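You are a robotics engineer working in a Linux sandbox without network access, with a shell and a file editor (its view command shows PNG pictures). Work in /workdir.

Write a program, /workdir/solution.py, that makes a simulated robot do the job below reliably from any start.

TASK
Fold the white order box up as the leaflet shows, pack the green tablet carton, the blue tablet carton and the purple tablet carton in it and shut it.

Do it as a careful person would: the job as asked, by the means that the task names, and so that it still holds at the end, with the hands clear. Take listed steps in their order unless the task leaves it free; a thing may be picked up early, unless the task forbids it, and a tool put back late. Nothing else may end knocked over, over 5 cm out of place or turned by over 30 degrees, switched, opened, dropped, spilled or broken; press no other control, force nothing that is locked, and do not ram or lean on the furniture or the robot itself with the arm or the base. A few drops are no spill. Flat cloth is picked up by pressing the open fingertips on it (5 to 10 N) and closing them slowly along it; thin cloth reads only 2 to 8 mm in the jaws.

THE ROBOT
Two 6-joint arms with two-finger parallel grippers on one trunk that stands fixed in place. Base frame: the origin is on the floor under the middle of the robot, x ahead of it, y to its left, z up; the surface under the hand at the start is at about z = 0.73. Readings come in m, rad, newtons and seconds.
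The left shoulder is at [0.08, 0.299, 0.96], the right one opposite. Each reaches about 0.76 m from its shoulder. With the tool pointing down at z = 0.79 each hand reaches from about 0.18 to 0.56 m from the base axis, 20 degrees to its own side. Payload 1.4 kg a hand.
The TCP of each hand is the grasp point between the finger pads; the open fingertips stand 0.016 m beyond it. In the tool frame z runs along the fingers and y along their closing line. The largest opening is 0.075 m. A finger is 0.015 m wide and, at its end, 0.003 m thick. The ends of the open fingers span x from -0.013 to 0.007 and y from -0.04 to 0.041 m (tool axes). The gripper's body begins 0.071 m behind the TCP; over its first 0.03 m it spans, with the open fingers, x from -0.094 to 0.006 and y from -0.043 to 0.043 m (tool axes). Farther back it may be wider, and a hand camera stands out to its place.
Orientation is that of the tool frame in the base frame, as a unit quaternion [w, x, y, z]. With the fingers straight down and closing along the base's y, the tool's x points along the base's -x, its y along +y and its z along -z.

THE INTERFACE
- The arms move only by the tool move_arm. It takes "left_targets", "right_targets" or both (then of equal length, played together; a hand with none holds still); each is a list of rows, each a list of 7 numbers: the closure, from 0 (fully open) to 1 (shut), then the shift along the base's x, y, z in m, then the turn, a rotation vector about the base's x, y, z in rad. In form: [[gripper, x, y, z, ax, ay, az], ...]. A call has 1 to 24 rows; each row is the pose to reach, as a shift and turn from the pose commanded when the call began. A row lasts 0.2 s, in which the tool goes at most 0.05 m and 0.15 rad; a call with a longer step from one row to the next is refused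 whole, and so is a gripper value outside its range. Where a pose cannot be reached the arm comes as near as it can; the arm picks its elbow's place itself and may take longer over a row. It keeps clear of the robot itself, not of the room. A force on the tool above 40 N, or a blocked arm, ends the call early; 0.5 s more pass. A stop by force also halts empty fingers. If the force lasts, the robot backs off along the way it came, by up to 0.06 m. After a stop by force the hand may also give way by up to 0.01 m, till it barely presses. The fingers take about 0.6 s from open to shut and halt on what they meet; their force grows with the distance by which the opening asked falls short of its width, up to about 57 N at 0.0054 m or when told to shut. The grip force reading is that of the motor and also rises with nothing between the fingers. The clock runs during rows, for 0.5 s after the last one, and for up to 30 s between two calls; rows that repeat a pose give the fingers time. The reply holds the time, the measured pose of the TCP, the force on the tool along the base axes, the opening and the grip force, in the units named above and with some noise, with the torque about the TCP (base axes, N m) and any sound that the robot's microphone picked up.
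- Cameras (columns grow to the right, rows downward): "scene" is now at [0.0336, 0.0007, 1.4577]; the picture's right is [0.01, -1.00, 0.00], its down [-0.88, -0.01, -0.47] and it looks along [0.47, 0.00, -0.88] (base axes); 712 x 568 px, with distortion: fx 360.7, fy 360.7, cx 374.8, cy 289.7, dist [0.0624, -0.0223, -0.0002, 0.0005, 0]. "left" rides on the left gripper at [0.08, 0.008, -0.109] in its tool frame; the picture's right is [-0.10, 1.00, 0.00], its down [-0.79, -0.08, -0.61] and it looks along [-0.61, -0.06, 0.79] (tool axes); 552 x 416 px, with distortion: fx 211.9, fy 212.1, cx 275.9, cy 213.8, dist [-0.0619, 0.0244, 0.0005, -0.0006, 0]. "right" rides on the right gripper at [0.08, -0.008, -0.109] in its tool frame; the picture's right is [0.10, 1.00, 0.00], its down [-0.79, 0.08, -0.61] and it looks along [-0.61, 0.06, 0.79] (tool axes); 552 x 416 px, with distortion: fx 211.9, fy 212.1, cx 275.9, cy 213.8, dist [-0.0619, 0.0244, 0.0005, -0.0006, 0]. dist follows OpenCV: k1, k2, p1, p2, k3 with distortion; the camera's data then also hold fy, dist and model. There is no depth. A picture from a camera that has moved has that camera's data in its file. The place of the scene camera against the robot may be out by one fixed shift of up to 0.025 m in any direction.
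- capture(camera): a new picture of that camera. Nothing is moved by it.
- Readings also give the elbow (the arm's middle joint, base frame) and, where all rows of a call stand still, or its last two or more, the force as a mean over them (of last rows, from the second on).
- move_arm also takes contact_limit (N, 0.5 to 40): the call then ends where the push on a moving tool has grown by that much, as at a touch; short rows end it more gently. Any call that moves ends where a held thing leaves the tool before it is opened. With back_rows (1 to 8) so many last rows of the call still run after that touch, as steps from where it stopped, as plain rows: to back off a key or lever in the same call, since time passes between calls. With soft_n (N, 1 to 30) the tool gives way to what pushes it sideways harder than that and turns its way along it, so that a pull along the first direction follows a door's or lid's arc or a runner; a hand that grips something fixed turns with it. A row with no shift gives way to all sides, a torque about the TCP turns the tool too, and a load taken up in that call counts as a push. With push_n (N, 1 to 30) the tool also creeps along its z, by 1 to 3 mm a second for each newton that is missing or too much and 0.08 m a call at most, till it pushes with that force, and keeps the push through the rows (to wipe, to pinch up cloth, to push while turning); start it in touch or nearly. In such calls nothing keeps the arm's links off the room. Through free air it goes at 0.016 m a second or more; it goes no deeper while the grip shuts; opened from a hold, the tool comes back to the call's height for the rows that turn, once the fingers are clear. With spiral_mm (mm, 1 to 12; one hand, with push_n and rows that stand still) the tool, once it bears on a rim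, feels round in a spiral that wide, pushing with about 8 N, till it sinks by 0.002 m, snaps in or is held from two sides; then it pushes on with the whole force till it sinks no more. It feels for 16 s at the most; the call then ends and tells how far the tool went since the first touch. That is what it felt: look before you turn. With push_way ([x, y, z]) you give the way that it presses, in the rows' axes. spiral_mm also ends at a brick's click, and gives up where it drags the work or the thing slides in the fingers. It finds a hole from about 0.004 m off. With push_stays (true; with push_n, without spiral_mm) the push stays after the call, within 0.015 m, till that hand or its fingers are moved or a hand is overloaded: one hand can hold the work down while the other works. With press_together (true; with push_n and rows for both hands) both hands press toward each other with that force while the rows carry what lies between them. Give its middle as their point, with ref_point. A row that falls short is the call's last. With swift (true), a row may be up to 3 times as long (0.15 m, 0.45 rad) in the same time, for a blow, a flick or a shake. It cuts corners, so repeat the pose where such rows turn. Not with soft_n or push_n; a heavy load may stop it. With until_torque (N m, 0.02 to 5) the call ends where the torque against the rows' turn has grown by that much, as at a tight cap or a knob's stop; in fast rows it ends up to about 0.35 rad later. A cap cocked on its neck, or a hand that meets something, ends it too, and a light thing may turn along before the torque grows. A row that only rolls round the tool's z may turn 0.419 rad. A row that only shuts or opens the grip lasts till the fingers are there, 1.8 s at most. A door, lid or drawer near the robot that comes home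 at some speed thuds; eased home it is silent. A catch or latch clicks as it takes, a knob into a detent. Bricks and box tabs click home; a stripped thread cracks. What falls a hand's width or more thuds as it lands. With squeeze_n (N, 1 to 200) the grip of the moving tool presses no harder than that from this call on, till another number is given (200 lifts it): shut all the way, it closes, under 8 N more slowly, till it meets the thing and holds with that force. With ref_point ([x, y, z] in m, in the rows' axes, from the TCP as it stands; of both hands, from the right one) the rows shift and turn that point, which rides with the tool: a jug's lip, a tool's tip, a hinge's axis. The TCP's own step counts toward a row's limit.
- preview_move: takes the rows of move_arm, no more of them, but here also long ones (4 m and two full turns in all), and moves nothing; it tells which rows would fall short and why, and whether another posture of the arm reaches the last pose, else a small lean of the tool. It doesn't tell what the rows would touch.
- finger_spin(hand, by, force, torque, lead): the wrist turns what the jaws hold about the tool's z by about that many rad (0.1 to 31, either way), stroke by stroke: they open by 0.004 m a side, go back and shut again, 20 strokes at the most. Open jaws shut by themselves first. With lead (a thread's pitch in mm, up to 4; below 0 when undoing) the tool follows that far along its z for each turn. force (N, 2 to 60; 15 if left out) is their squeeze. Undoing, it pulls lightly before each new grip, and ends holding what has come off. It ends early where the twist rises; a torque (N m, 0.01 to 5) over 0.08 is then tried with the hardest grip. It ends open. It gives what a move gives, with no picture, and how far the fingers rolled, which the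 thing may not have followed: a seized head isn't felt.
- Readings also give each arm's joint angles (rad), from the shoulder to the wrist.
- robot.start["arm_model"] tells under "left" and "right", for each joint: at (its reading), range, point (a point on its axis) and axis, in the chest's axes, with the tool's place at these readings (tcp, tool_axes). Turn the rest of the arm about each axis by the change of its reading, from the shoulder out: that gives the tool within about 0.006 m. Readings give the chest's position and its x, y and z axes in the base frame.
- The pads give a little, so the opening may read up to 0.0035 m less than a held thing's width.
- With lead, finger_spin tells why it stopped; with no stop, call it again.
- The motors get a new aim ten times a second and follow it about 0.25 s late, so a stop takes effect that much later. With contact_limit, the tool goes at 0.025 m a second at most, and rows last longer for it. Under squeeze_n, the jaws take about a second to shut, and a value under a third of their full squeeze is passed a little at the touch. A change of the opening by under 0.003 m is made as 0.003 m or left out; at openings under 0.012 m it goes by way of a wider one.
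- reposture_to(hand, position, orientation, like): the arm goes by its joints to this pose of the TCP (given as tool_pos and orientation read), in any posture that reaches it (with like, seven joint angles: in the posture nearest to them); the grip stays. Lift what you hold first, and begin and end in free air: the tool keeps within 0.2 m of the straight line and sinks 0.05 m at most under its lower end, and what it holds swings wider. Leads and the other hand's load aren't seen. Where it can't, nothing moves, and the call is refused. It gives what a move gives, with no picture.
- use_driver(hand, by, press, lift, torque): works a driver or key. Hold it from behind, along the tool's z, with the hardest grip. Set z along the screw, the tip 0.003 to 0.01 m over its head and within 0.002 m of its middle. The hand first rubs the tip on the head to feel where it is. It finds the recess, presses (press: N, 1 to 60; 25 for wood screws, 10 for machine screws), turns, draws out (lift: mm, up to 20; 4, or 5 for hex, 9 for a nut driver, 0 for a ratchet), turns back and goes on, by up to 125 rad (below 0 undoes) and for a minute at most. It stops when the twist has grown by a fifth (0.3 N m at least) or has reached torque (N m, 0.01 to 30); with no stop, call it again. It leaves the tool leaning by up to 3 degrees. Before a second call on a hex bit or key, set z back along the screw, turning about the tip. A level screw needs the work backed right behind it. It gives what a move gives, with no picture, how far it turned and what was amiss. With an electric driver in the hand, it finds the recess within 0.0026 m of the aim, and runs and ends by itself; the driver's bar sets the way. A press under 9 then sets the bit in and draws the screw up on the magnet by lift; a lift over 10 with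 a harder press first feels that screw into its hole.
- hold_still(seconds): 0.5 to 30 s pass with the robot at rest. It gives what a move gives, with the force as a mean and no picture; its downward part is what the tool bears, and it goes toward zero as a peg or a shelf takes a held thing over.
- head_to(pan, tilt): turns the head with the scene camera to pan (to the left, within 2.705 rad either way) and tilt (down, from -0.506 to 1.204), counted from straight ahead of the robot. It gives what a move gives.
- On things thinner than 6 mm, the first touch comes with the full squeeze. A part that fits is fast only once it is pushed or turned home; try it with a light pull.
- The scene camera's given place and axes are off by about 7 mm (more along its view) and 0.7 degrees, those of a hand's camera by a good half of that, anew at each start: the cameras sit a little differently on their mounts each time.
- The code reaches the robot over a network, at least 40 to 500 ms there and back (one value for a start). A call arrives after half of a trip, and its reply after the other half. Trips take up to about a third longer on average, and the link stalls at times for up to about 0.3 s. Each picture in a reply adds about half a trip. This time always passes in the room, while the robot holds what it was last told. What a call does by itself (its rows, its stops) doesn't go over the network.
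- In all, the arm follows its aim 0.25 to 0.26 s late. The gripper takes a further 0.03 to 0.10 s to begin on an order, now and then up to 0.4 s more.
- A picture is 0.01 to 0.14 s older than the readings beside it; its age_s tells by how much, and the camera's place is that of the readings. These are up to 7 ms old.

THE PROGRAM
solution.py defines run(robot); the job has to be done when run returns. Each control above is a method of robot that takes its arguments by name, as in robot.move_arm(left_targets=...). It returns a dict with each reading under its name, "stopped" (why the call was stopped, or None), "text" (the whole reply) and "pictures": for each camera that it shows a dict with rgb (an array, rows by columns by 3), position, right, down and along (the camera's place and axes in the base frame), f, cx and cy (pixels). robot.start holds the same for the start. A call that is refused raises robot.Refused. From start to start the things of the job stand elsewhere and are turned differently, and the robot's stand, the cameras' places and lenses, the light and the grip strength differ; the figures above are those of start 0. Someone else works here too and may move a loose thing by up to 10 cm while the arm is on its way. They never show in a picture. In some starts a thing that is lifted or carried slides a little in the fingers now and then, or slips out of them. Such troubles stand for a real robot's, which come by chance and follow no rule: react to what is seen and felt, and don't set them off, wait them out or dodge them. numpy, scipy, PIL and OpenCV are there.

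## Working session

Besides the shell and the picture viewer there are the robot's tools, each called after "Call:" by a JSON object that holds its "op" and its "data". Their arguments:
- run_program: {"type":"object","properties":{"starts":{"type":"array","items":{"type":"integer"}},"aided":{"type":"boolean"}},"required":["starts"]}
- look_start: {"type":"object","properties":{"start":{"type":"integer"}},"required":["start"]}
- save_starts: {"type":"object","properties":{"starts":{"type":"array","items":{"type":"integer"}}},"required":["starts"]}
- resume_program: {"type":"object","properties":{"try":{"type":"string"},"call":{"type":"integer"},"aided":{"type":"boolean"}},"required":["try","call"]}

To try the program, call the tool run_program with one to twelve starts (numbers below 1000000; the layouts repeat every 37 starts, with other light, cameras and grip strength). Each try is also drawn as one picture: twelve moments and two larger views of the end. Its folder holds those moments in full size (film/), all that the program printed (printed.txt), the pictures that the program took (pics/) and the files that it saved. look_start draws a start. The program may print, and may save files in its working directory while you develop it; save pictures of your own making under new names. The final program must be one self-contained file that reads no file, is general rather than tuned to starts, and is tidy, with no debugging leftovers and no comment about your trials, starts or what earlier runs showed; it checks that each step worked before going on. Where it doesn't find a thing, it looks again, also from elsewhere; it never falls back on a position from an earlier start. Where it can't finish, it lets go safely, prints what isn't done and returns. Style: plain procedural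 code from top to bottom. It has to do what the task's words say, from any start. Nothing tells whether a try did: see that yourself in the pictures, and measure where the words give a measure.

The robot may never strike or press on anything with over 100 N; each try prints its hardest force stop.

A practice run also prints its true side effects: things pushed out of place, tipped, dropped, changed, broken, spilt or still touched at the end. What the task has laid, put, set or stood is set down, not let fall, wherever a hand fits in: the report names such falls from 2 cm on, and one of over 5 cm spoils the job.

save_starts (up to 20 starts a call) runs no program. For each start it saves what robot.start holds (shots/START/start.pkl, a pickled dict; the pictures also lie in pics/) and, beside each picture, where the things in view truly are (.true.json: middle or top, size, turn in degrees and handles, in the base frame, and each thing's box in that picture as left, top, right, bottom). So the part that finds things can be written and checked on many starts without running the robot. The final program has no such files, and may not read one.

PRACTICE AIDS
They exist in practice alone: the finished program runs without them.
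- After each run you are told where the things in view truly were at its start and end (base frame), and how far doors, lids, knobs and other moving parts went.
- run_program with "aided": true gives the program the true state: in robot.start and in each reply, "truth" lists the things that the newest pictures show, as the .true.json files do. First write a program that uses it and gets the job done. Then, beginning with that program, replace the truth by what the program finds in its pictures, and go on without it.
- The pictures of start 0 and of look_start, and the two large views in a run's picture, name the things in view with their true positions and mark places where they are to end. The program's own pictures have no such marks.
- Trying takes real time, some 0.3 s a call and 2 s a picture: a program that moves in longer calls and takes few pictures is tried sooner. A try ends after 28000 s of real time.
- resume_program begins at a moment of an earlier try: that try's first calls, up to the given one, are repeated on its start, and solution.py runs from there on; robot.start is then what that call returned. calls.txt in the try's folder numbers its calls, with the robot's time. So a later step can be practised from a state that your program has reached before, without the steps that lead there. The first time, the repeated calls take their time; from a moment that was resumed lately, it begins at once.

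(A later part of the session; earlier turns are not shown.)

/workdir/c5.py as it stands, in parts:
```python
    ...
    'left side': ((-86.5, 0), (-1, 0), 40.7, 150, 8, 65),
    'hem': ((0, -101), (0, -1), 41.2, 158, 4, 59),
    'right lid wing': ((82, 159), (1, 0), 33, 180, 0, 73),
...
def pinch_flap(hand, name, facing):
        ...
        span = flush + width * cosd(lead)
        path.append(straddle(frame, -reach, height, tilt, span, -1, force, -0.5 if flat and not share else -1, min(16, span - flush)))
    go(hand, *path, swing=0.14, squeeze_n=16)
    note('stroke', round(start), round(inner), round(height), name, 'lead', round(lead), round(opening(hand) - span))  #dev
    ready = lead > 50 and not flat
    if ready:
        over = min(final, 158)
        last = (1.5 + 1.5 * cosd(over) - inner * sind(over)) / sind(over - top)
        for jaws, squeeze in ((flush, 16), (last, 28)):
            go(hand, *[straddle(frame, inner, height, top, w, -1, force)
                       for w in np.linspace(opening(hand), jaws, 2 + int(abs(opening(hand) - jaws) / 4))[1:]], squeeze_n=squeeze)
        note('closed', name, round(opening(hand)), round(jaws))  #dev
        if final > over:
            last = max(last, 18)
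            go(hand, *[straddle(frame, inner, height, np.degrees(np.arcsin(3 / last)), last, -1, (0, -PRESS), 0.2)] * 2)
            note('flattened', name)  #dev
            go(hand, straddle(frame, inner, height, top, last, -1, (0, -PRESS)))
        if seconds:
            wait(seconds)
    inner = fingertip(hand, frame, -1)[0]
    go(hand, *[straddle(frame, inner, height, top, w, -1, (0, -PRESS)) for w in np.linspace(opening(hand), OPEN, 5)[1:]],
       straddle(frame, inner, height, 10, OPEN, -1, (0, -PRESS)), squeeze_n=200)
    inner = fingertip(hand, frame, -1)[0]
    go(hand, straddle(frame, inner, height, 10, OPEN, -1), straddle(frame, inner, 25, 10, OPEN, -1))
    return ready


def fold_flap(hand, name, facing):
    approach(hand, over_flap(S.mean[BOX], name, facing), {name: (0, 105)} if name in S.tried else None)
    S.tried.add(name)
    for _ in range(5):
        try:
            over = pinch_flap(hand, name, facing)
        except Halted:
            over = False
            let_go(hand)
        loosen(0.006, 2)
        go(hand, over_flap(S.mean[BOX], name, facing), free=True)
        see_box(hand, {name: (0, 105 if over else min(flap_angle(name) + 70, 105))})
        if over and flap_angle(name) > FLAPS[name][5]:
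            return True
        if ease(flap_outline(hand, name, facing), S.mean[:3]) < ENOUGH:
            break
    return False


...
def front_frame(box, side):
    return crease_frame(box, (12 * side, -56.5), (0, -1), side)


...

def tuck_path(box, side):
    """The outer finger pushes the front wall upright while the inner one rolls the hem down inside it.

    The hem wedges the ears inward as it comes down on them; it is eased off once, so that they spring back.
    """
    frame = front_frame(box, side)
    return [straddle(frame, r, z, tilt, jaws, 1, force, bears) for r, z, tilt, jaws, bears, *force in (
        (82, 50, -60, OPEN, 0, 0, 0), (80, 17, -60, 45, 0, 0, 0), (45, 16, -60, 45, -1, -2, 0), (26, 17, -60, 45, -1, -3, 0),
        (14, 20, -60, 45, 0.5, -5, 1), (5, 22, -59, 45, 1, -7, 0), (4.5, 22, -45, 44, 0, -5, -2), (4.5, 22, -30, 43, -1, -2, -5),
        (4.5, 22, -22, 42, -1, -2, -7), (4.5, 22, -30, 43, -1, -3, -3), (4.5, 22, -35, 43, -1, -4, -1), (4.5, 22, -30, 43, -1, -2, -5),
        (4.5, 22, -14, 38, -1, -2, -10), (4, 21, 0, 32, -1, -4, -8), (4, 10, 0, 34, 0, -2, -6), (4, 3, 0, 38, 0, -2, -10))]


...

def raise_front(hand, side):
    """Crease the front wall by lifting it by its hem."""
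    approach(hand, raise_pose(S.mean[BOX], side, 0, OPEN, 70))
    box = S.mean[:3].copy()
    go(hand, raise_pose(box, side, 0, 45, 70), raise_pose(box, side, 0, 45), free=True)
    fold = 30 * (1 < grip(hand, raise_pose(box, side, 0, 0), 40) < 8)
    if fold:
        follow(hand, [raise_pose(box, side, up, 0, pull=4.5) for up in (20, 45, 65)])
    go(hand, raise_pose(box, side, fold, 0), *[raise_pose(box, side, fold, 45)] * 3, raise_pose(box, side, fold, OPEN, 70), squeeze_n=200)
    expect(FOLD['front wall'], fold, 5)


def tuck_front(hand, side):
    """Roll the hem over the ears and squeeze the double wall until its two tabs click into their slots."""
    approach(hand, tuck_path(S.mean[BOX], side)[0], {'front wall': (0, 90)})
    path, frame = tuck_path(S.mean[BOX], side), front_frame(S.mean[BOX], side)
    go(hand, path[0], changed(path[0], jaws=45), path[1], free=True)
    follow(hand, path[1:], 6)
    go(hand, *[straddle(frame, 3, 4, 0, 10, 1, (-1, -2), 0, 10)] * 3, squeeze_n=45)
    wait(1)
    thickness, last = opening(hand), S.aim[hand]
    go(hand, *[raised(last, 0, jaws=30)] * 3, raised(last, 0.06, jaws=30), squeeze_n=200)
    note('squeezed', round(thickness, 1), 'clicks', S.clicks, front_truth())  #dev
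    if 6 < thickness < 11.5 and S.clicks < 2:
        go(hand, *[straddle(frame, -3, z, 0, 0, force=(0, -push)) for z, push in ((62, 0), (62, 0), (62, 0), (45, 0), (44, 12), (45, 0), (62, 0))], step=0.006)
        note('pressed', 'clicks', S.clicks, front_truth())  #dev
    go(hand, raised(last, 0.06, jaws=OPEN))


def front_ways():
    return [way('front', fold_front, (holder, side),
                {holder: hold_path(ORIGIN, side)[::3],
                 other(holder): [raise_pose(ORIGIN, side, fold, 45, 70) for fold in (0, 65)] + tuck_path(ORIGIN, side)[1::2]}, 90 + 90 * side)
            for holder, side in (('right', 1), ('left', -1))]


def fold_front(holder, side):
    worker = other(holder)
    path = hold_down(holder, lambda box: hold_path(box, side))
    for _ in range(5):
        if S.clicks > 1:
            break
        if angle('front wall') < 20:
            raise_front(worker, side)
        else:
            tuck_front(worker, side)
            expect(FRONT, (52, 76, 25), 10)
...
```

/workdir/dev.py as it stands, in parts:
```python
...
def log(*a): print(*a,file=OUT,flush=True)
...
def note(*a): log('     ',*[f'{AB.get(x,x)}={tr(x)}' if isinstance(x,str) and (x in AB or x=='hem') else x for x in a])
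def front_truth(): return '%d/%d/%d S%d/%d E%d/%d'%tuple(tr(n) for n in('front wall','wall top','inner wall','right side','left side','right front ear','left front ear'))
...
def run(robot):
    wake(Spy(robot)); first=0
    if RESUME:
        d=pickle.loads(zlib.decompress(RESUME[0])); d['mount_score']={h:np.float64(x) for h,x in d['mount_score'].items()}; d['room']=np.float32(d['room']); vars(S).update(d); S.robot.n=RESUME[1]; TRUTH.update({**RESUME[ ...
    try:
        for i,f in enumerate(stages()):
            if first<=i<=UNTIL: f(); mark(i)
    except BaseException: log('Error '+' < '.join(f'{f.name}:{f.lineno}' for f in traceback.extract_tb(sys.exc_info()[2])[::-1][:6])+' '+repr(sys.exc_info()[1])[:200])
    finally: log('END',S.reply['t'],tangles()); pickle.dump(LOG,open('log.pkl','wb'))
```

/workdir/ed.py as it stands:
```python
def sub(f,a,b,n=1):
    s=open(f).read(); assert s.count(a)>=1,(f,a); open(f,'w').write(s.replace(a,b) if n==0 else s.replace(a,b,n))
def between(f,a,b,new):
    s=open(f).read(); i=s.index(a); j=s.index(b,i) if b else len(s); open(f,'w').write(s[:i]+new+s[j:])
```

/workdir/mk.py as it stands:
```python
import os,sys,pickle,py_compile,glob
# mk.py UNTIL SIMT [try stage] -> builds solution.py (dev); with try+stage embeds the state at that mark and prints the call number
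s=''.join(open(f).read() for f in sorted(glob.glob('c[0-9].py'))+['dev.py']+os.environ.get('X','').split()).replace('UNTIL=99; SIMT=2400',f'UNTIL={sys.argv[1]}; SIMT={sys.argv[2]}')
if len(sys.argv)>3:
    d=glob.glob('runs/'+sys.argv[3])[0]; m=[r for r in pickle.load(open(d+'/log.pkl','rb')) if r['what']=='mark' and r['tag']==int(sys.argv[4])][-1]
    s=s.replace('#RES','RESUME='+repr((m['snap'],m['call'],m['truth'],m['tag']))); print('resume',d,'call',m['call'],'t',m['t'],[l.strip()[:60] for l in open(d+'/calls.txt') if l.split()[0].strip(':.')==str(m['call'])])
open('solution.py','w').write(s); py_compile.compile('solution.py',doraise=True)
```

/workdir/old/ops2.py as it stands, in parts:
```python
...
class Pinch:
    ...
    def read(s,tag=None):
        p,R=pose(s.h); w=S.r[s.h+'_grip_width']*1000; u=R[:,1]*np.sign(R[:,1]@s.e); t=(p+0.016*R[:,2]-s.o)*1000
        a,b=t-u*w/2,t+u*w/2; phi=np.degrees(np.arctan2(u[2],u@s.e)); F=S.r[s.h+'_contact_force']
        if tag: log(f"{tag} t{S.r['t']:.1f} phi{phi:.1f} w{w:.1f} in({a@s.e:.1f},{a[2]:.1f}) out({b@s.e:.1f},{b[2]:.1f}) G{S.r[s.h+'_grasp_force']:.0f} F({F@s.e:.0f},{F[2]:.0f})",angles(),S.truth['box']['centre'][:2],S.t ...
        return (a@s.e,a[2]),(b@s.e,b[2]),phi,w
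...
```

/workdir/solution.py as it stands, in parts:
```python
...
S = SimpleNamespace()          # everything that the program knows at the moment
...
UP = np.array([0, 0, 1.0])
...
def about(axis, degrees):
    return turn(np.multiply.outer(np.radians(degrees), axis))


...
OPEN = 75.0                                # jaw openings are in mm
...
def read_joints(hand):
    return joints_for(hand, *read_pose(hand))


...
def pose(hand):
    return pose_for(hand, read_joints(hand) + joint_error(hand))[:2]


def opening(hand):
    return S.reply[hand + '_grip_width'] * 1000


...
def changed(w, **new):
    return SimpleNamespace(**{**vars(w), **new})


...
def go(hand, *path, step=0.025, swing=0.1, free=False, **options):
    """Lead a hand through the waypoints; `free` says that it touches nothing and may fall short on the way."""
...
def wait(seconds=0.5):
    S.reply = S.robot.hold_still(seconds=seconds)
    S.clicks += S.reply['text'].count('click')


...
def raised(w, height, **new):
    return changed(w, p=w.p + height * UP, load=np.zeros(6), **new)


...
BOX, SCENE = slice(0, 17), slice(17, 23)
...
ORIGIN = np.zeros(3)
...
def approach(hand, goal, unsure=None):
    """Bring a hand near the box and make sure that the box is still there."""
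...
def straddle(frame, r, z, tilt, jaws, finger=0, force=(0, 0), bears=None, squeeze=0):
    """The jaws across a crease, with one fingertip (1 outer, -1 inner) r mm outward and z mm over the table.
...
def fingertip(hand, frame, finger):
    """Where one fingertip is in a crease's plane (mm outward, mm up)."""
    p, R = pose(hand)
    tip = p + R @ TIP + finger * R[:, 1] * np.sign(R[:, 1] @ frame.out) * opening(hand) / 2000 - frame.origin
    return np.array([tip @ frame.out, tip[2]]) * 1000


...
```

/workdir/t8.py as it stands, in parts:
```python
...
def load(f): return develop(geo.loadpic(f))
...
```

```bash
cd /workdir; cp c5.py old/c5_063.py; cat > e.py <<'E'
from ed import *
sub('c5.py',"'hem': ((0, -101), (0, -1), 41.2, 158, 4, 59),","'hem': ((0, -101), (0, -1), 41.2, 105, 0, 42),")
sub('c5.py',"""        for jaws, squeeze in ((flush, 16), (last, 28)):
            go(hand, *[straddle(frame, inner, height, top, w, -1, force)
                       for w in np.linspace(opening(hand), jaws, 2 + int(abs(opening(hand) - jaws) / 4))[1:]], squeeze_n=squeeze)
""","""        for jaws, squeeze, beyond in ((max(flush, last), 16, 0), (last, 28, 11 * bool(seconds))):
            go(hand, *[straddle(frame, inner, height, top, w, -1, force, -1, beyond)
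                       for w in np.linspace(opening(hand), jaws, 2 + int(abs(opening(hand) - jaws) / 4))[1:]], squeeze_n=squeeze)
""")
sub('c5.py',"""        if seconds:
            wait(seconds)
""","""        if seconds:
            wait(seconds)
            note('held', name, round(opening(hand)), round(S.reply[hand + '_grasp_force']))  #dev
""")
between('c5.py',"def tuck_path(box, side):","def raise_front(hand, side):",'''# The outer fingertip pushes the front wall nearly upright (further, and it would push the ears in). The inner
# one then rolls the hem over the ears, and wipes it down while the jaws shut, so that the tabs find their slots.
# outer fingertip (r, z), tilt, jaws, where the force bears, the force (outward, up)
RISE = ((82, 50, -60, OPEN, 0, 0, 0), (80, 17, -60, 50, 0, 0, 0), (45, 16, -60, 50, -1, -2, 0), (26, 17, -60, 50, 0, -3, 0),
        (14, 20, -60, 50, 1, -4, 1), (8, 22, -60, 50, 1, -5, 0), (3.5, 22, -60, 50, 1, -5.5, 0))
ROLL = ((3.5, 22, -49, 46, 0, -4, -2), (3.5, 22, -38, 42, -1, -2.5, -5), (3.5, 20, -32, 38.5, -1, -2, -8), (3.5, 16, -30, 35, -1, -2, -8))
PINCH = ((3, 16, -30, 28, -1, -2, -3), (3, 16, -30, 21, -1, -2, -1), (3, 17, -28, 15, -1, -2, -1))
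WIPE = ((3, 20, -14, 12, 0, -1, -2), (3, 19, 0, 11, 0, -1, -4), (3, 15, 0, 11, 0, -1, -14), (3, 4, 0, 11, 0, -1, -14))


def tuck_path(box, side, steps, squeeze=0):
    return [straddle(front_frame(box, side), r, z, tilt, jaws, 1, force, bears, squeeze) for r, z, tilt, jaws, bears, *force in steps]


def follow(hand, path, tries=1):
    """Go through the waypoints one by one, each time adding what the soft arm lacked before.

    Each is gone to up to `tries` times while the hand is off it. Gives how far off the last one it stays.
    """
    offset = np.zeros(3)
    for i, w in enumerate(path):
        for _ in range(tries):
            go(hand, changed(w, p=w.p + offset), step=0.012)
            short = w.p - pose(hand)[0]
            offset = np.clip(offset + 0.45 * short, -0.012, 0.012)
            if np.linalg.norm(short) < 0.0025:
                break
            S.last_q[hand] = read_joints(hand)
        note(i, (short @ about(UP, S.mean[2]) * 1000).round()[1:], front_truth())  #dev
    return np.linalg.norm(short)


''')
between('c5.py',"def tuck_front(hand, side):","def front_ways():",'''def tuck_front(hand, side):
    """Roll the hem over the ears and squeeze the double wall until its two tabs click into their slots."""
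    approach(hand, tuck_path(S.mean[BOX], side, RISE)[0], {'front wall': (0, 90)})
    box = S.mean[:3].copy()
    rise, roll = tuck_path(box, side, RISE), tuck_path(box, side, ROLL)
    go(hand, rise[0], changed(rise[0], jaws=50), rise[1], free=True)
    rolled = follow(hand, rise[1:] + roll, 3) < 0.007
    for _ in range(2):
        if not rolled:
            go(hand, *roll[1::-1], *rise[:2:-1], step=0.012)
            rolled = follow(hand, rise[4:] + roll, 3) < 0.007
    if rolled:
        go(hand, *tuck_path(box, side, PINCH, 8), step=0.005, squeeze_n=20)
        note('pinched', round(opening(hand)), front_truth())  #dev
        for _ in range(3):
            wipe = tuck_path(box, side, WIPE, 11)
            go(hand, *wipe[:2], step=0.005, squeeze_n=20)
            note('level', round(opening(hand)), front_truth())  #dev
            go(hand, *wipe[2:], step=0.004)
            note('wiped', round(opening(hand)), round(fingertip(hand, front_frame(box, side), 1)[1]), S.clicks, front_truth())  #dev
            go(hand, *[raised(wipe[-1], 0)] * 3, squeeze_n=45)
            wait(1)
            thickness = opening(hand)
            note('squeezed', round(thickness, 1), S.clicks, front_truth())  #dev
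            go(hand, *[raised(wipe[-1], 0, jaws=15)] * 3, raised(wipe[0], 0, jaws=15), squeeze_n=200)
            note('released', S.clicks, front_truth())  #dev
            if S.clicks > 1 or not 6 < thickness < 11.5:
                break
    last = raised(S.aim[hand], 0, jaws=max(S.aim[hand].jaws, 40))
    go(hand, last, last, raised(last, 0.05), raised(last, 0.05, jaws=OPEN), squeeze_n=200)
    note('left', S.clicks, front_truth())  #dev


''')
sub('c5.py',"tuck_path(ORIGIN, side)[1::2]","tuck_path(ORIGIN, side, (RISE + ROLL + WIPE)[::2])")
sub('c5.py',"for _ in range(5):\n        if S.clicks > 1:","for _ in range(4):\n        if S.clicks > 1:")
s=open('mk.py').read()
open('mk.py','w').write('''import os,sys,pickle,py_compile,glob
# mk.py UNTIL SIMT [try stage]... -> builds solution.py (dev); embeds the states at those marks (picked by robot time) and prints the call numbers
s=''.join(open(f).read() for f in sorted(glob.glob('c[0-9].py'))+['dev.py']+os.environ.get('X','').split()).replace('UNTIL=99; SIMT=2400',f'UNTIL={sys.argv[1]}; SIMT={sys.argv[2]}')
R={}
for t,st in zip(sys.argv[3::2],sys.argv[4::2]):
    d=glob.glob('runs/'+t)[0]; m=[r for r in pickle.load(open(d+'/log.pkl','rb')) if r['what']=='mark' and str(r['tag'])==st][-1]
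    R[m['t']]=(m['snap'],m['call'],m['truth'],m['tag']); print('resume',d,'call',m['call'],'t',m['t'])
if R: s=s.replace('#RES','RESUME='+repr(R))
open('solution.py','w').write(s); py_compile.compile('solution.py',doraise=True)
''')
sub('dev.py',"    if RESUME:\n","    global RESUME,SIMT\n    if RESUME:\n        RESUME=RESUME[min(RESUME,key=lambda t:abs(t-robot.start['t']))]; SIMT+=robot.start['t']\n")
E
python3 e.py; cat ed.py; python3 mk.py 5 1150; python3 mock.py runs/058_start39 -1 | tail -5; grep -n RESUME mock.py
```

```text
def sub(f,a,b,n=1):
    s=open(f).read(); assert s.count(a)>=1,(f,a); open(f,'w').write(s.replace(a,b) if n==0 else s.replace(a,b,n))
def between(f,a,b,new):
    s=open(f).read(); i=s.index(a); j=s.index(b,i) if b else len(s); open(f,'w').write(s[:i]+new+s[j:])
43:G.update(locate=lambda v:NS(score=G['lid_fold']()),_look=fake,picture=lambda c:NS(at=0,R=0,pivot=0,link=0,camera=c),_fc=carton,grip=grip,survey=survey,UNTIL=99,SIMT=3000,lid_truth=lambda:'',RESUME=(m['snap'],0,{},stage) if stage>=0 else None)Traceback (most recent call last):
  File "/workdir/mock.py", line 5, in <module>
    d=os.path.abspath(glob.glob('runs/'+sys.argv[1])[0]); stage=int(sys.argv[2]); n=int(d.split('start')[1])%37; st=pickle.load(open(f'shots/{n}/start.pkl','rb')); L=pickle.load(open(d+'/log.pkl','rb'))
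                      ~~~~~~~~~~~~~~~~~~~~~~~~~~~~~~^^^
IndexError: list index out of range
```

```bash
cd /workdir; sed -i "s/RESUME=(m\['snap'\],0,{},stage) if stage>=0/RESUME={0:(m['snap'],0,{},stage)} if stage>=0/" mock.py; python3 mock.py 058_start39 -1 | tail -3; python3 mock.py 063_start5 4 | tail -3
```

```text
058_start39 ok 0 warn 10 legs 342 calls 806 s cpu 13

063_start5 ok 0 warn 4 legs 167 calls 392 s cpu 5
```

Call:
{"op": "run_program", "data": {"starts": [3,5,13,4,6], "aided": true}}

```text
start 3: the program ran to its end; ended at 900 s after 481 calls; force stops 0; side effects: none; picture: runs/064_start3/film.png
truly, at the start (base frame, m): white order box middle [0.362, 0.041, 0.731], turned -92.0 degrees; green tablet carton middle [0.297, 0.239, 0.738], turned -75.0 degrees; white order box inside top [0.364, 0.041, 0.733], turned -92.0 degrees; blue tablet carton middle [0.568, 0.216, 0.738], turned -68.0 degrees; purple tablet carton middle [0.476, -0.179, 0.738], turned -165.0 degrees; white order box left side middle [0.366, 0.148, 0.731], turned to 0.0 degrees (shut 90.0, open 0.0); white order box left front ear middle [0.287, 0.151, 0.731], turned to -0.0 degrees (shut 90.0, open 0.0); white order box left back ear middle [0.443, 0.145, 0.731], turned to 0.0 degrees (shut 90.0, open 0.0); white order box right front ear middle [0.28, -0.063, 0.731], turned to -0.0 degrees (shut 90.0, open 0.0); white order box right side middle [0.359, -0.066, 0.731], turned to 0.0 degrees (shut 90.0, open 0.0); white order box wall top middle [0.261, 0.045, 0.731], turned to -0.0 degrees (shut 90.0, open 0.0); white order box front wall middle [0.285, 0.044, 0.731], turned to -0.0 degrees (shut 90.0, open 0.0); white order box inner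 wall middle [0.238, 0.045, 0.731], turned to -0.0 degrees (shut 90.0, open 0.0); white order box left lid wing middle [0.517, 0.132, 0.731], turned to 0.0 degrees (shut 90.0, open 0.0); white order box right back ear middle [0.435, -0.068, 0.731], turned to 0.0 degrees (shut 90.0, open 0.0); white order box back wall middle [0.44, 0.038, 0.731], turned to -0.0 degrees (shut 90.0, open 0.0)
truly, at the end (base frame, m): white order box middle [0.372, -0.023, 0.731], turned 8.0 degrees; green tablet carton middle [0.315, -0.357, 0.738], turned 59.0 degrees; white order box inside top [0.372, -0.021, 0.733], turned 8.0 degrees; blue tablet carton middle [0.568, 0.216, 0.738], turned -68.0 degrees; purple tablet carton middle [0.283, -0.445, 0.738], turned -121.0 degrees; white order box wall top middle [0.379, -0.076, 0.773], turned to 80.1 degrees (shut 90.0, open 0.0); white order box inner wall middle [0.379, -0.072, 0.754], turned to 98.8 degrees (shut 90.0, open 0.0); white order box front wall middle [0.379, -0.079, 0.752], turned to 89.4 degrees (shut 90.0, open 0.0); white order box left front ear middle [0.318, -0.084, 0.753], turned to 89.5 degrees (shut 90.0, open 0.0); white order box right front ear middle [0.44, -0.068, 0.753], turned to 89.5 degrees (shut 90.0, open 0.0); white order box left back ear middle [0.302, 0.023, 0.752], turned to 86.9 degrees (shut 90.0, open 0.0); white order box left side middle [0.286, -0.034, 0.752], turned to 88.4 degrees (shut 90.0, open 0.0); white order box back wall middle [0.362, 0.054, 0.732], turned to 0.1 degrees (shut 90.0, open 0.0); white order box right back ear middle [0.428, 0.039, 0.752], turned to 88.5 degrees (shut 90.0, open 0.0); white order box right side middle [0.458, -0.011, 0.752], turned to 88.4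 degrees (shut 90.0, open 0.0); white order box lid middle [0.352, 0.125, 0.732], turned to -0.1 degrees (shut 90.0, open 0.0)
truly, parts that move: white order box left side turns from 90 (shut) to 0 (open) degrees: 0 at the start, 0 to 132.6 on the way, 88.4 at the end; white order box left front ear turns from 90 (shut) to 0 (open) degrees: -0 at the start, -0.1 to 172 on the way, 89.5 at the end; white order box left back ear turns from 90 (shut) to 0 (open) degrees: 0 at the start, 0 to 170.2 on the way, 86.9 at the end; white order box right front ear turns from 90 (shut) to 0 (open) degrees: -0 at the start, -4 to 172 on the way, 89.5 at the end; white order box right side turns from 90 (shut) to 0 (open) degrees: 0 at the start, 0 to 137.5 on the way, 88.4 at the end; white order box wall top turns from 90 (shut) to 0 (open) degrees: -0 at the start, -0 to 97.9 on the way, 80.1 at the end; white order box front wall turns from 90 (shut) to 0 (open) degrees: -0 at the start, -0.3 to 91.3 on the way, 89.4 at the end; white order box inner wall turns from 90 (shut) to 0 (open) degrees: -0 at the start, -1.6 to 109.9 on the way, 98.8 at the end

start 5: the program ran to its end; ended at 715 s after 395 calls; force stops 0; side effects: none; picture: runs/064_start5/film.png
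truly, at the start (base frame, m): white order box middle [0.354, 0.06, 0.731], turned -82.0 degrees; green tablet carton middle [0.279, 0.286, 0.738], turned 71.0 degrees; white order box inside top [0.356, 0.06, 0.733], turned -82.0 degrees; blue tablet carton middle [0.449, 0.258, 0.738], turned 170.0 degrees; purple tablet carton middle [0.396, -0.168, 0.738], turned 154.0 degrees; white order box right front ear middle [0.292, -0.057, 0.731], turned to -0.0 degrees (shut 90.0, open 0.0); white order box wall top middle [0.254, 0.045, 0.731], turned to -0.0 degrees (shut 90.0, open 0.0); white order box inner wall middle [0.231, 0.042, 0.731], turned to 0.0 degrees (shut 90.0, open 0.0); white order box front wall middle [0.278, 0.049, 0.731], turned to -0.0 degrees (shut 90.0, open 0.0); white order box right side middle [0.37, -0.046, 0.731], turned to 0.0 degrees (shut 90.0, open 0.0); white order box left side middle [0.339, 0.166, 0.731], turned to 0.0 degrees (shut 90.0, open 0.0); white order box left front ear middle [0.261, 0.154, 0.731], turned to -0.0 degrees (shut 90.0, open 0.0); white order box right back ear middle [0.446, -0.035, 0.731], turned to 0.0 degrees (shut 90.0, open 0.0); white order box left back ear middle [0.415, 0.177, 0.731], turned to 0.0 degrees (shut 90.0, open 0.0); white order box back wall middle [0.431, 0.071, 0.731], turned to -0.0 degrees (shut 90.0, open 0.0); white order box left lid wing middle [0.49, 0.178, 0.731], turned to 0.0 degrees (shut 90.0, open 0.0)
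truly, at the end (base frame, m): white order box middle [0.369, 0.028, 0.731], turned 175.0 degrees; green tablet carton middle [0.285, 0.294, 0.738], turned 89.0 degrees; white order box inside top [0.369, 0.027, 0.733], turned 175.0 degrees; blue tablet carton middle [0.516, 0.306, 0.738], turned 90.0 degrees; purple tablet carton middle [0.249, -0.336, 0.738], turned -91.0 degrees; white order box wall top middle [0.374, 0.082, 0.773], turned to 82.2 degrees (shut 90.0, open 0.0); white order box inner wall middle [0.374, 0.078, 0.753], turned to 96.7 degrees (shut 90.0, open 0.0); white order box front wall middle [0.374, 0.085, 0.752], turned to 89.3 degrees (shut 90.0, open 0.0); white order box right front ear middle [0.313, 0.087, 0.753], turned to 89.5 degrees (shut 90.0, open 0.0); white order box right back ear middle [0.301, -0.019, 0.752], turned to 88.8 degrees (shut 90.0, open 0.0); white order box right side middle [0.283, 0.036, 0.752], turned to 88.7 degrees (shut 90.0, open 0.0); white order box back wall middle [0.363, -0.048, 0.732], turned to 0.2 degrees (shut 90.0, open 0.0); white order box left back ear middle [0.428, -0.033, 0.752], turned to 82.6 degrees (shut 90.0, open 0.0); white order box left side middle [0.456, 0.021, 0.752], turned to 88.7 degrees (shut 90.0, open 0.0); white order box lid middle [0.356, -0.12, 0.732], turned to -0.3 degrees (shut 90.0, open 0.0); white order box right lid wing middle [0.26, -0.114, 0.732], turned to 0.3 degrees (shut 90.0, open 0.0)
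truly, parts that move: white order box right front ear turns from 90 (shut) to 0 (open) degrees: -0 at the start, -1.6 to 172 on the way, 89.5 at the end; white order box wall top turns from 90 (shut) to 0 (open) degrees: -0 at the start, -0 to 99.3 on the way, 82.2 at the end; white order box inner wall turns from 90 (shut) to 0 (open) degrees: 0 at the start, -2.7 to 109.6 on the way, 96.7 at the end; white order box front wall turns from 90 (shut) to 0 (open) degrees: -0 at the start, -0.3 to 91.3 on the way, 89.3 at the end; white order box right side turns from 90 (shut) to 0 (open) degrees: 0 at the start, 0 to 135.9 on the way, 88.7 at the end; white order box left side turns from 90 (shut) to 0 (open) degrees: 0 at the start, 0 to 140.7 on the way, 88.7 at the end; white order box left front ear turns from 90 (shut) to 0 (open) degrees: -0 at the start, -9.1 to 172 on the way, 89.5 at the end; white order box right back ear turns from 90 (shut) to 0 (open) degrees: 0 at the start, -1.6 to 172 on the way, 88.8 at the end

start 13: the program ran to its end; ended at 1151 s after 772 calls; force stops 1, the hardest at 40 N; side effects: order box is still touched; picture: runs/064_start13/film.png
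truly, at the start (base frame, m): white order box middle [0.382, 0.03, 0.731], turned 170.0 degrees; green tablet carton middle [0.351, 0.243, 0.738], turned 105.0 degrees; white order box inside top [0.381, 0.028, 0.733], turned 170.0 degrees; blue tablet carton middle [0.487, 0.234, 0.738], turned -141.0 degrees; purple tablet carton middle [0.524, -0.239, 0.738], turned -83.0 degrees; white order box lid middle [0.356, -0.117, 0.731], turned to -0.0 degrees (shut 90.0, open 0.0); white order box inner wall middle [0.403, 0.152, 0.731], turned to 0.0 degrees (shut 90.0, open 0.0); white order box right lid wing middle [0.26, -0.103, 0.731], turned to 0.0 degrees (shut 90.0, open 0.0); white order box wall top middle [0.399, 0.129, 0.731], turned to -0.0 degrees (shut 90.0, open 0.0); white order box front wall middle [0.395, 0.106, 0.731], turned to -0.0 degrees (shut 90.0, open 0.0); white order box lid flap middle [0.344, -0.184, 0.731], turned to 0.0 degrees (shut 90.0, open 0.0); white order box right front ear middle [0.29, 0.126, 0.731], turned to -0.0 degrees (shut 90.0, open 0.0); white order box back wall middle [0.368, -0.046, 0.731], turned to -0.0 degrees (shut 90.0, open 0.0); white order box right back ear middle [0.263, -0.027, 0.731], turned to 0.0 degrees (shut 90.0, open 0.0); white order box left lid wing middle [0.451, -0.136, 0.731], turned to 0.0 degrees (shut 90.0, open 0.0); white order box right side middle [0.276, 0.048, 0.731], turned to 0.0 degrees (shut 90.0, open 0.0)
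truly, at the end (base frame, m): white order box middle [0.369, 0.015, 0.731], turned 165.0 degrees; green tablet carton middle [0.285, -0.362, 0.738], turned 90.0 degrees; white order box inside top [0.368, 0.013, 0.733], turned 165.0 degrees; blue tablet carton middle [0.257, -0.493, 0.738], turned -90.0 degrees; purple tablet carton middle [0.524, -0.239, 0.738], turned -83.0 degrees; white order box back wall middle [0.349, -0.06, 0.732], turned to 0.2 degrees (shut 90.0, open 0.0); white order box right back ear middle [0.29, -0.021, 0.755], turned to 86.1 degrees (shut 90.0, open 0.0); white order box wall top middle [0.39, 0.094, 0.767], turned to 31.7 degrees (shut 90.0, open 0.0); white order box left back ear middle [0.418, -0.054, 0.754], turned to 89.2 degrees (shut 90.0, open 0.0); white order box inner wall middle [0.385, 0.077, 0.779], turned to 71.0 degrees (shut 90.0, open 0.0); white order box right side middle [0.282, 0.038, 0.752], turned to 81.4 degrees (shut 90.0, open 0.0); white order box front wall middle [0.387, 0.082, 0.748], turned to 52.3 degrees (shut 90.0, open 0.0); white order box right front ear middle [0.321, 0.084, 0.756], turned to 87.1 degrees (shut 90.0, open 0.0); white order box left side middle [0.454, -0.008, 0.752], turned to 84.0 degrees (shut 90.0, open 0.0); white order box lid middle [0.33, -0.129, 0.732], turned to -0.3 degrees (shut 90.0, open 0.0); white order box left front ear middle [0.444, 0.051, 0.755], turned to 87.4 degrees (shut 90.0, open 0.0)
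truly, parts that move: white order box lid turns from 90 (shut) to 0 (open) degrees: -0 at the start, -0.3 to 0.4 on the way, -0.3 at the end; white order box inner wall turns from 90 (shut) to 0 (open) degrees: 0 at the start, -2.3 to 120.7 on the way, 71 at the end; white order box right lid wing turns from 90 (shut) to 0 (open) degrees: 0 at the start, 0 to 0.6 on the way, 0.6 at the end; white order box wall top turns from 90 (shut) to 0 (open) degrees: -0 at the start, -0 to 98.5 on the way, 31.7 at the end; white order box front wall turns from 90 (shut) to 0 (open) degrees: -0 at the start, -0.3 to 91 on the way, 52.3 at the end; white order box lid flap turns from 90 (shut) to 0 (open) degrees: 0 at the start, 0 to 0 on the way, 0 at the end; white order box right front ear turns from 90 (shut) to 0 (open) degrees: -0 at the start, -4 to 172 on the way, 87.1 at the end; white order box back wall turns from 90 (shut) to 0 (open) degrees: -0 at the start, -0.3 to 6.1 on the way, 0.2 at the end

start 4: the program ran to its end; ended at 1150 s after 831 calls; force stops 1, the hardest at 40 N; side effects: order box is still touched; picture: runs/064_start4/film.png
truly, at the start (base frame, m): white order box middle [0.359, 0.01, 0.731], turned -93.0 degrees; green tablet carton middle [0.303, 0.261, 0.738], turned -142.0 degrees; white order box inside top [0.361, 0.01, 0.733], turned -93.0 degrees; blue tablet carton middle [0.516, 0.186, 0.738], turned -15.0 degrees; purple tablet carton middle [0.472, -0.189, 0.738], turned 132.0 degrees; white order box right front ear middle [0.275, -0.093, 0.731], turned to -0.0 degrees (shut 90.0, open 0.0); white order box right side middle [0.354, -0.097, 0.731], turned to 0.0 degrees (shut 90.0, open 0.0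); white order box right back ear middle [0.43, -0.1, 0.731], turned to 0.0 degrees (shut 90.0, open 0.0); white order box front wall middle [0.282, 0.014, 0.731], turned to -0.0 degrees (shut 90.0, open 0.0); white order box wall top middle [0.258, 0.015, 0.731], turned to -0.0 degrees (shut 90.0, open 0.0); white order box inner wall middle [0.234, 0.016, 0.731], turned to 0.0 degrees (shut 90.0, open 0.0); white order box back wall middle [0.436, 0.006, 0.731], turned to -0.0 degrees (shut 90.0, open 0.0); white order box left front ear middle [0.286, 0.121, 0.731], turned to -0.0 degrees (shut 90.0, open 0.0); white order box left side middle [0.364, 0.117, 0.731], turned to 0.0 degrees (shut 90.0, open 0.0); white order box right lid wing middle [0.506, -0.094, 0.731], turned to 0.0 degrees (shut 90.0, open 0.0); white order box lid middle [0.508, 0.003, 0.731], turned to -0.0 degrees (shut 90.0, open 0.0)
truly, at the end (base frame, m): white order box middle [0.36, 0.027, 0.731], turned 174.0 degrees; green tablet carton middle [0.282, 0.286, 0.738], turned -90.0 degrees; white order box inside top [0.36, 0.026, 0.733], turned 174.0 degrees; blue tablet carton middle [0.516, 0.186, 0.738], turned -15.0 degrees; purple tablet carton middle [0.266, -0.346, 0.738], turned 89.0 degrees; white order box back wall middle [0.352, -0.049, 0.731], turned to 0.2 degrees (shut 90.0, open 0.0); white order box wall top middle [0.368, 0.107, 0.768], turned to 57.6 degrees (shut 90.0, open 0.0); white order box right back ear middle [0.284, -0.019, 0.758], turned to 87.4 degrees (shut 90.0, open 0.0); white order box inner wall middle [0.367, 0.098, 0.789], turned to 3.2 degrees (shut 90.0, open 0.0); white order box front wall middle [0.367, 0.096, 0.748], turned to 52.8 degrees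 (shut 90.0, open 0.0); white order box left back ear middle [0.42, -0.035, 0.754], turned to 83.2 degrees (shut 90.0, open 0.0); white order box right side middle [0.267, 0.037, 0.751], turned to 70.7 degrees (shut 90.0, open 0.0); white order box right front ear middle [0.297, 0.092, 0.759], turned to 80.5 degrees (shut 90.0, open 0.0); white order box left side middle [0.449, 0.018, 0.752], turned to 83.2 degrees (shut 90.0, open 0.0); white order box left front ear middle [0.429, 0.074, 0.755], turned to 89.9 degrees (shut 90.0, open 0.0); white order box lid middle [0.345, -0.121, 0.732], turned to -0.2 degrees (shut 90.0, open 0.0)
truly, parts that move: white order box right front ear turns from 90 (shut) to 0 (open) degrees: -0 at the start, -3.8 to 159 on the way, 80.5 at the end; white order box right side turns from 90 (shut) to 0 (open) degrees: 0 at the start, 0 to 135.8 on the way, 70.7 at the end; white order box right back ear turns from 90 (shut) to 0 (open) degrees: 0 at the start, -4 to 172 on the way, 87.4 at the end; white order box front wall turns from 90 (shut) to 0 (open) degrees: -0 at the start, -0.3 to 91.6 on the way, 52.8 at the end; white order box wall top turns from 90 (shut) to 0 (open) degrees: -0 at the start, -0 to 100.5 on the way, 57.6 at the end; white order box inner wall turns from 90 (shut) to 0 (open) degrees: 0 at the start, -2.6 to 14.2 on the way, 3.2 at the end; white order box back wall turns from 90 (shut) to 0 (open) degrees: -0 at the start, -0.3 to 2.5 on the way, 0.2 at the end; white order box left front ear turns from 90 (shut) to 0 (open) degrees: -0 at the start, -8 to 172 on the way, 89.9 at the end

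start 6: the program ran to its end; ended at 1041 s after 525 calls; force stops 1, the hardest at 40 N; side effects: none; picture: runs/064_start6/film.png
truly, at the start (base frame, m): white order box middle [0.363, 0.019, 0.731], turned -96.0 degrees; green tablet carton middle [0.338, 0.226, 0.738], turned 70.0 degrees; white order box inside top [0.364, 0.019, 0.733], turned -96.0 degrees; blue tablet carton middle [0.451, 0.222, 0.738], turned -106.0 degrees; purple tablet carton middle [0.403, -0.184, 0.738], turned 39.0 degrees; white order box right side middle [0.352, -0.088, 0.731], turned to 0.0 degrees (shut 90.0, open 0.0); white order box right front ear middle [0.274, -0.08, 0.731], turned to -0.0 degrees (shut 90.0, open 0.0); white order box right back ear middle [0.429, -0.095, 0.731], turned to 0.0 degrees (shut 90.0, open 0.0); white order box front wall middle [0.286, 0.026, 0.731], turned to -0.0 degrees (shut 90.0, open 0.0); white order box left front ear middle [0.295, 0.133, 0.731], turned to -0.0 degrees (shut 90.0, open 0.0); white order box wall top middle [0.262, 0.029, 0.731], turned to -0.0 degrees (shut 90.0, open 0.0); white order box inner wall middle [0.239, 0.031, 0.731], turned to 0.0 degrees (shut 90.0, open 0.0); white order box left side middle [0.373, 0.125, 0.731], turned to 0.0 degrees (shut 90.0, open 0.0); white order box back wall middle [0.44, 0.011, 0.731], turned to -0.0 degrees (shut 90.0, open 0.0); white order box right lid wing middle [0.504, -0.092, 0.731], turned to 0.0 degrees (shut 90.0, open 0.0); grooved post middle [0.393, -0.374, 0.794], turned -90.0 degrees
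truly, at the end (base frame, m): white order box middle [0.37, 0.034, 0.731], turned 172.0 degrees; green tablet carton middle [0.524, 0.283, 0.738], turned -91.0 degrees; white order box inside top [0.37, 0.033, 0.733], turned 172.0 degrees; blue tablet carton middle [0.458, 0.293, 0.738], turned -105.0 degrees; purple tablet carton middle [0.269, -0.344, 0.738], turned 89.0 degrees; white order box wall top middle [0.378, 0.087, 0.773], turned to 80.0 degrees (shut 90.0, open 0.0); white order box inner wall middle [0.377, 0.083, 0.754], turned to 98.8 degrees (shut 90.0, open 0.0); white order box front wall middle [0.378, 0.09, 0.752], turned to 89.4 degrees (shut 90.0, open 0.0); white order box right front ear middle [0.317, 0.096, 0.753], turned to 89.5 degrees (shut 90.0, open 0.0); white order box right back ear middle [0.299, -0.01, 0.752], turned to 88.7 degrees (shut 90.0, open 0.0); white order box back wall middle [0.359, -0.042, 0.732], turned to 0.2 degrees (shut 90.0, open 0.0); white order box right side middle [0.284, 0.047, 0.752], turned to 88.4 degrees (shut 90.0, open 0.0); white order box left back ear middle [0.426, -0.027, 0.752], turned to 91.8 degrees (shut 90.0, open 0.0); white order box left side middle [0.456, 0.022, 0.752], turned to 88.4 degrees (shut 90.0, open 0.0); white order box lid middle [0.349, -0.114, 0.732], turned to -0.3 degrees (shut 90.0, open 0.0); white order box right lid wing middle [0.253, -0.102, 0.732], turned to 0.3 degrees (shut 90.0, open 0.0)
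truly, parts that move: white order box right side turns from 90 (shut) to 0 (open) degrees: 0 at the start, 0 to 144.4 on the way, 88.4 at the end; white order box right front ear turns from 90 (shut) to 0 (open) degrees: -0 at the start, -17.7 to 172 on the way, 89.5 at the end; white order box right back ear turns from 90 (shut) to 0 (open) degrees: 0 at the start, -18.1 to 172 on the way, 88.7 at the end; white order box front wall turns from 90 (shut) to 0 (open) degrees: -0 at the start, -0.4 to 91 on the way, 89.4 at the end; white order box left front ear turns from 90 (shut) to 0 (open) degrees: -0 at the start, -1.6 to 172 on the way, 89.5 at the end; white order box wall top turns from 90 (shut) to 0 (open) degrees: -0 at the start, -0 to 98.4 on the way, 80 at the end; white order box inner wall turns from 90 (shut) to 0 (open) degrees: 0 at the start, -0.9 to 110.7 on the way, 98.8 at the end; white order box left side turns from 90 (shut) to 0 (open) degrees: 0 at the start, 0 to 136.7 on the way, 88.4 at the end
```

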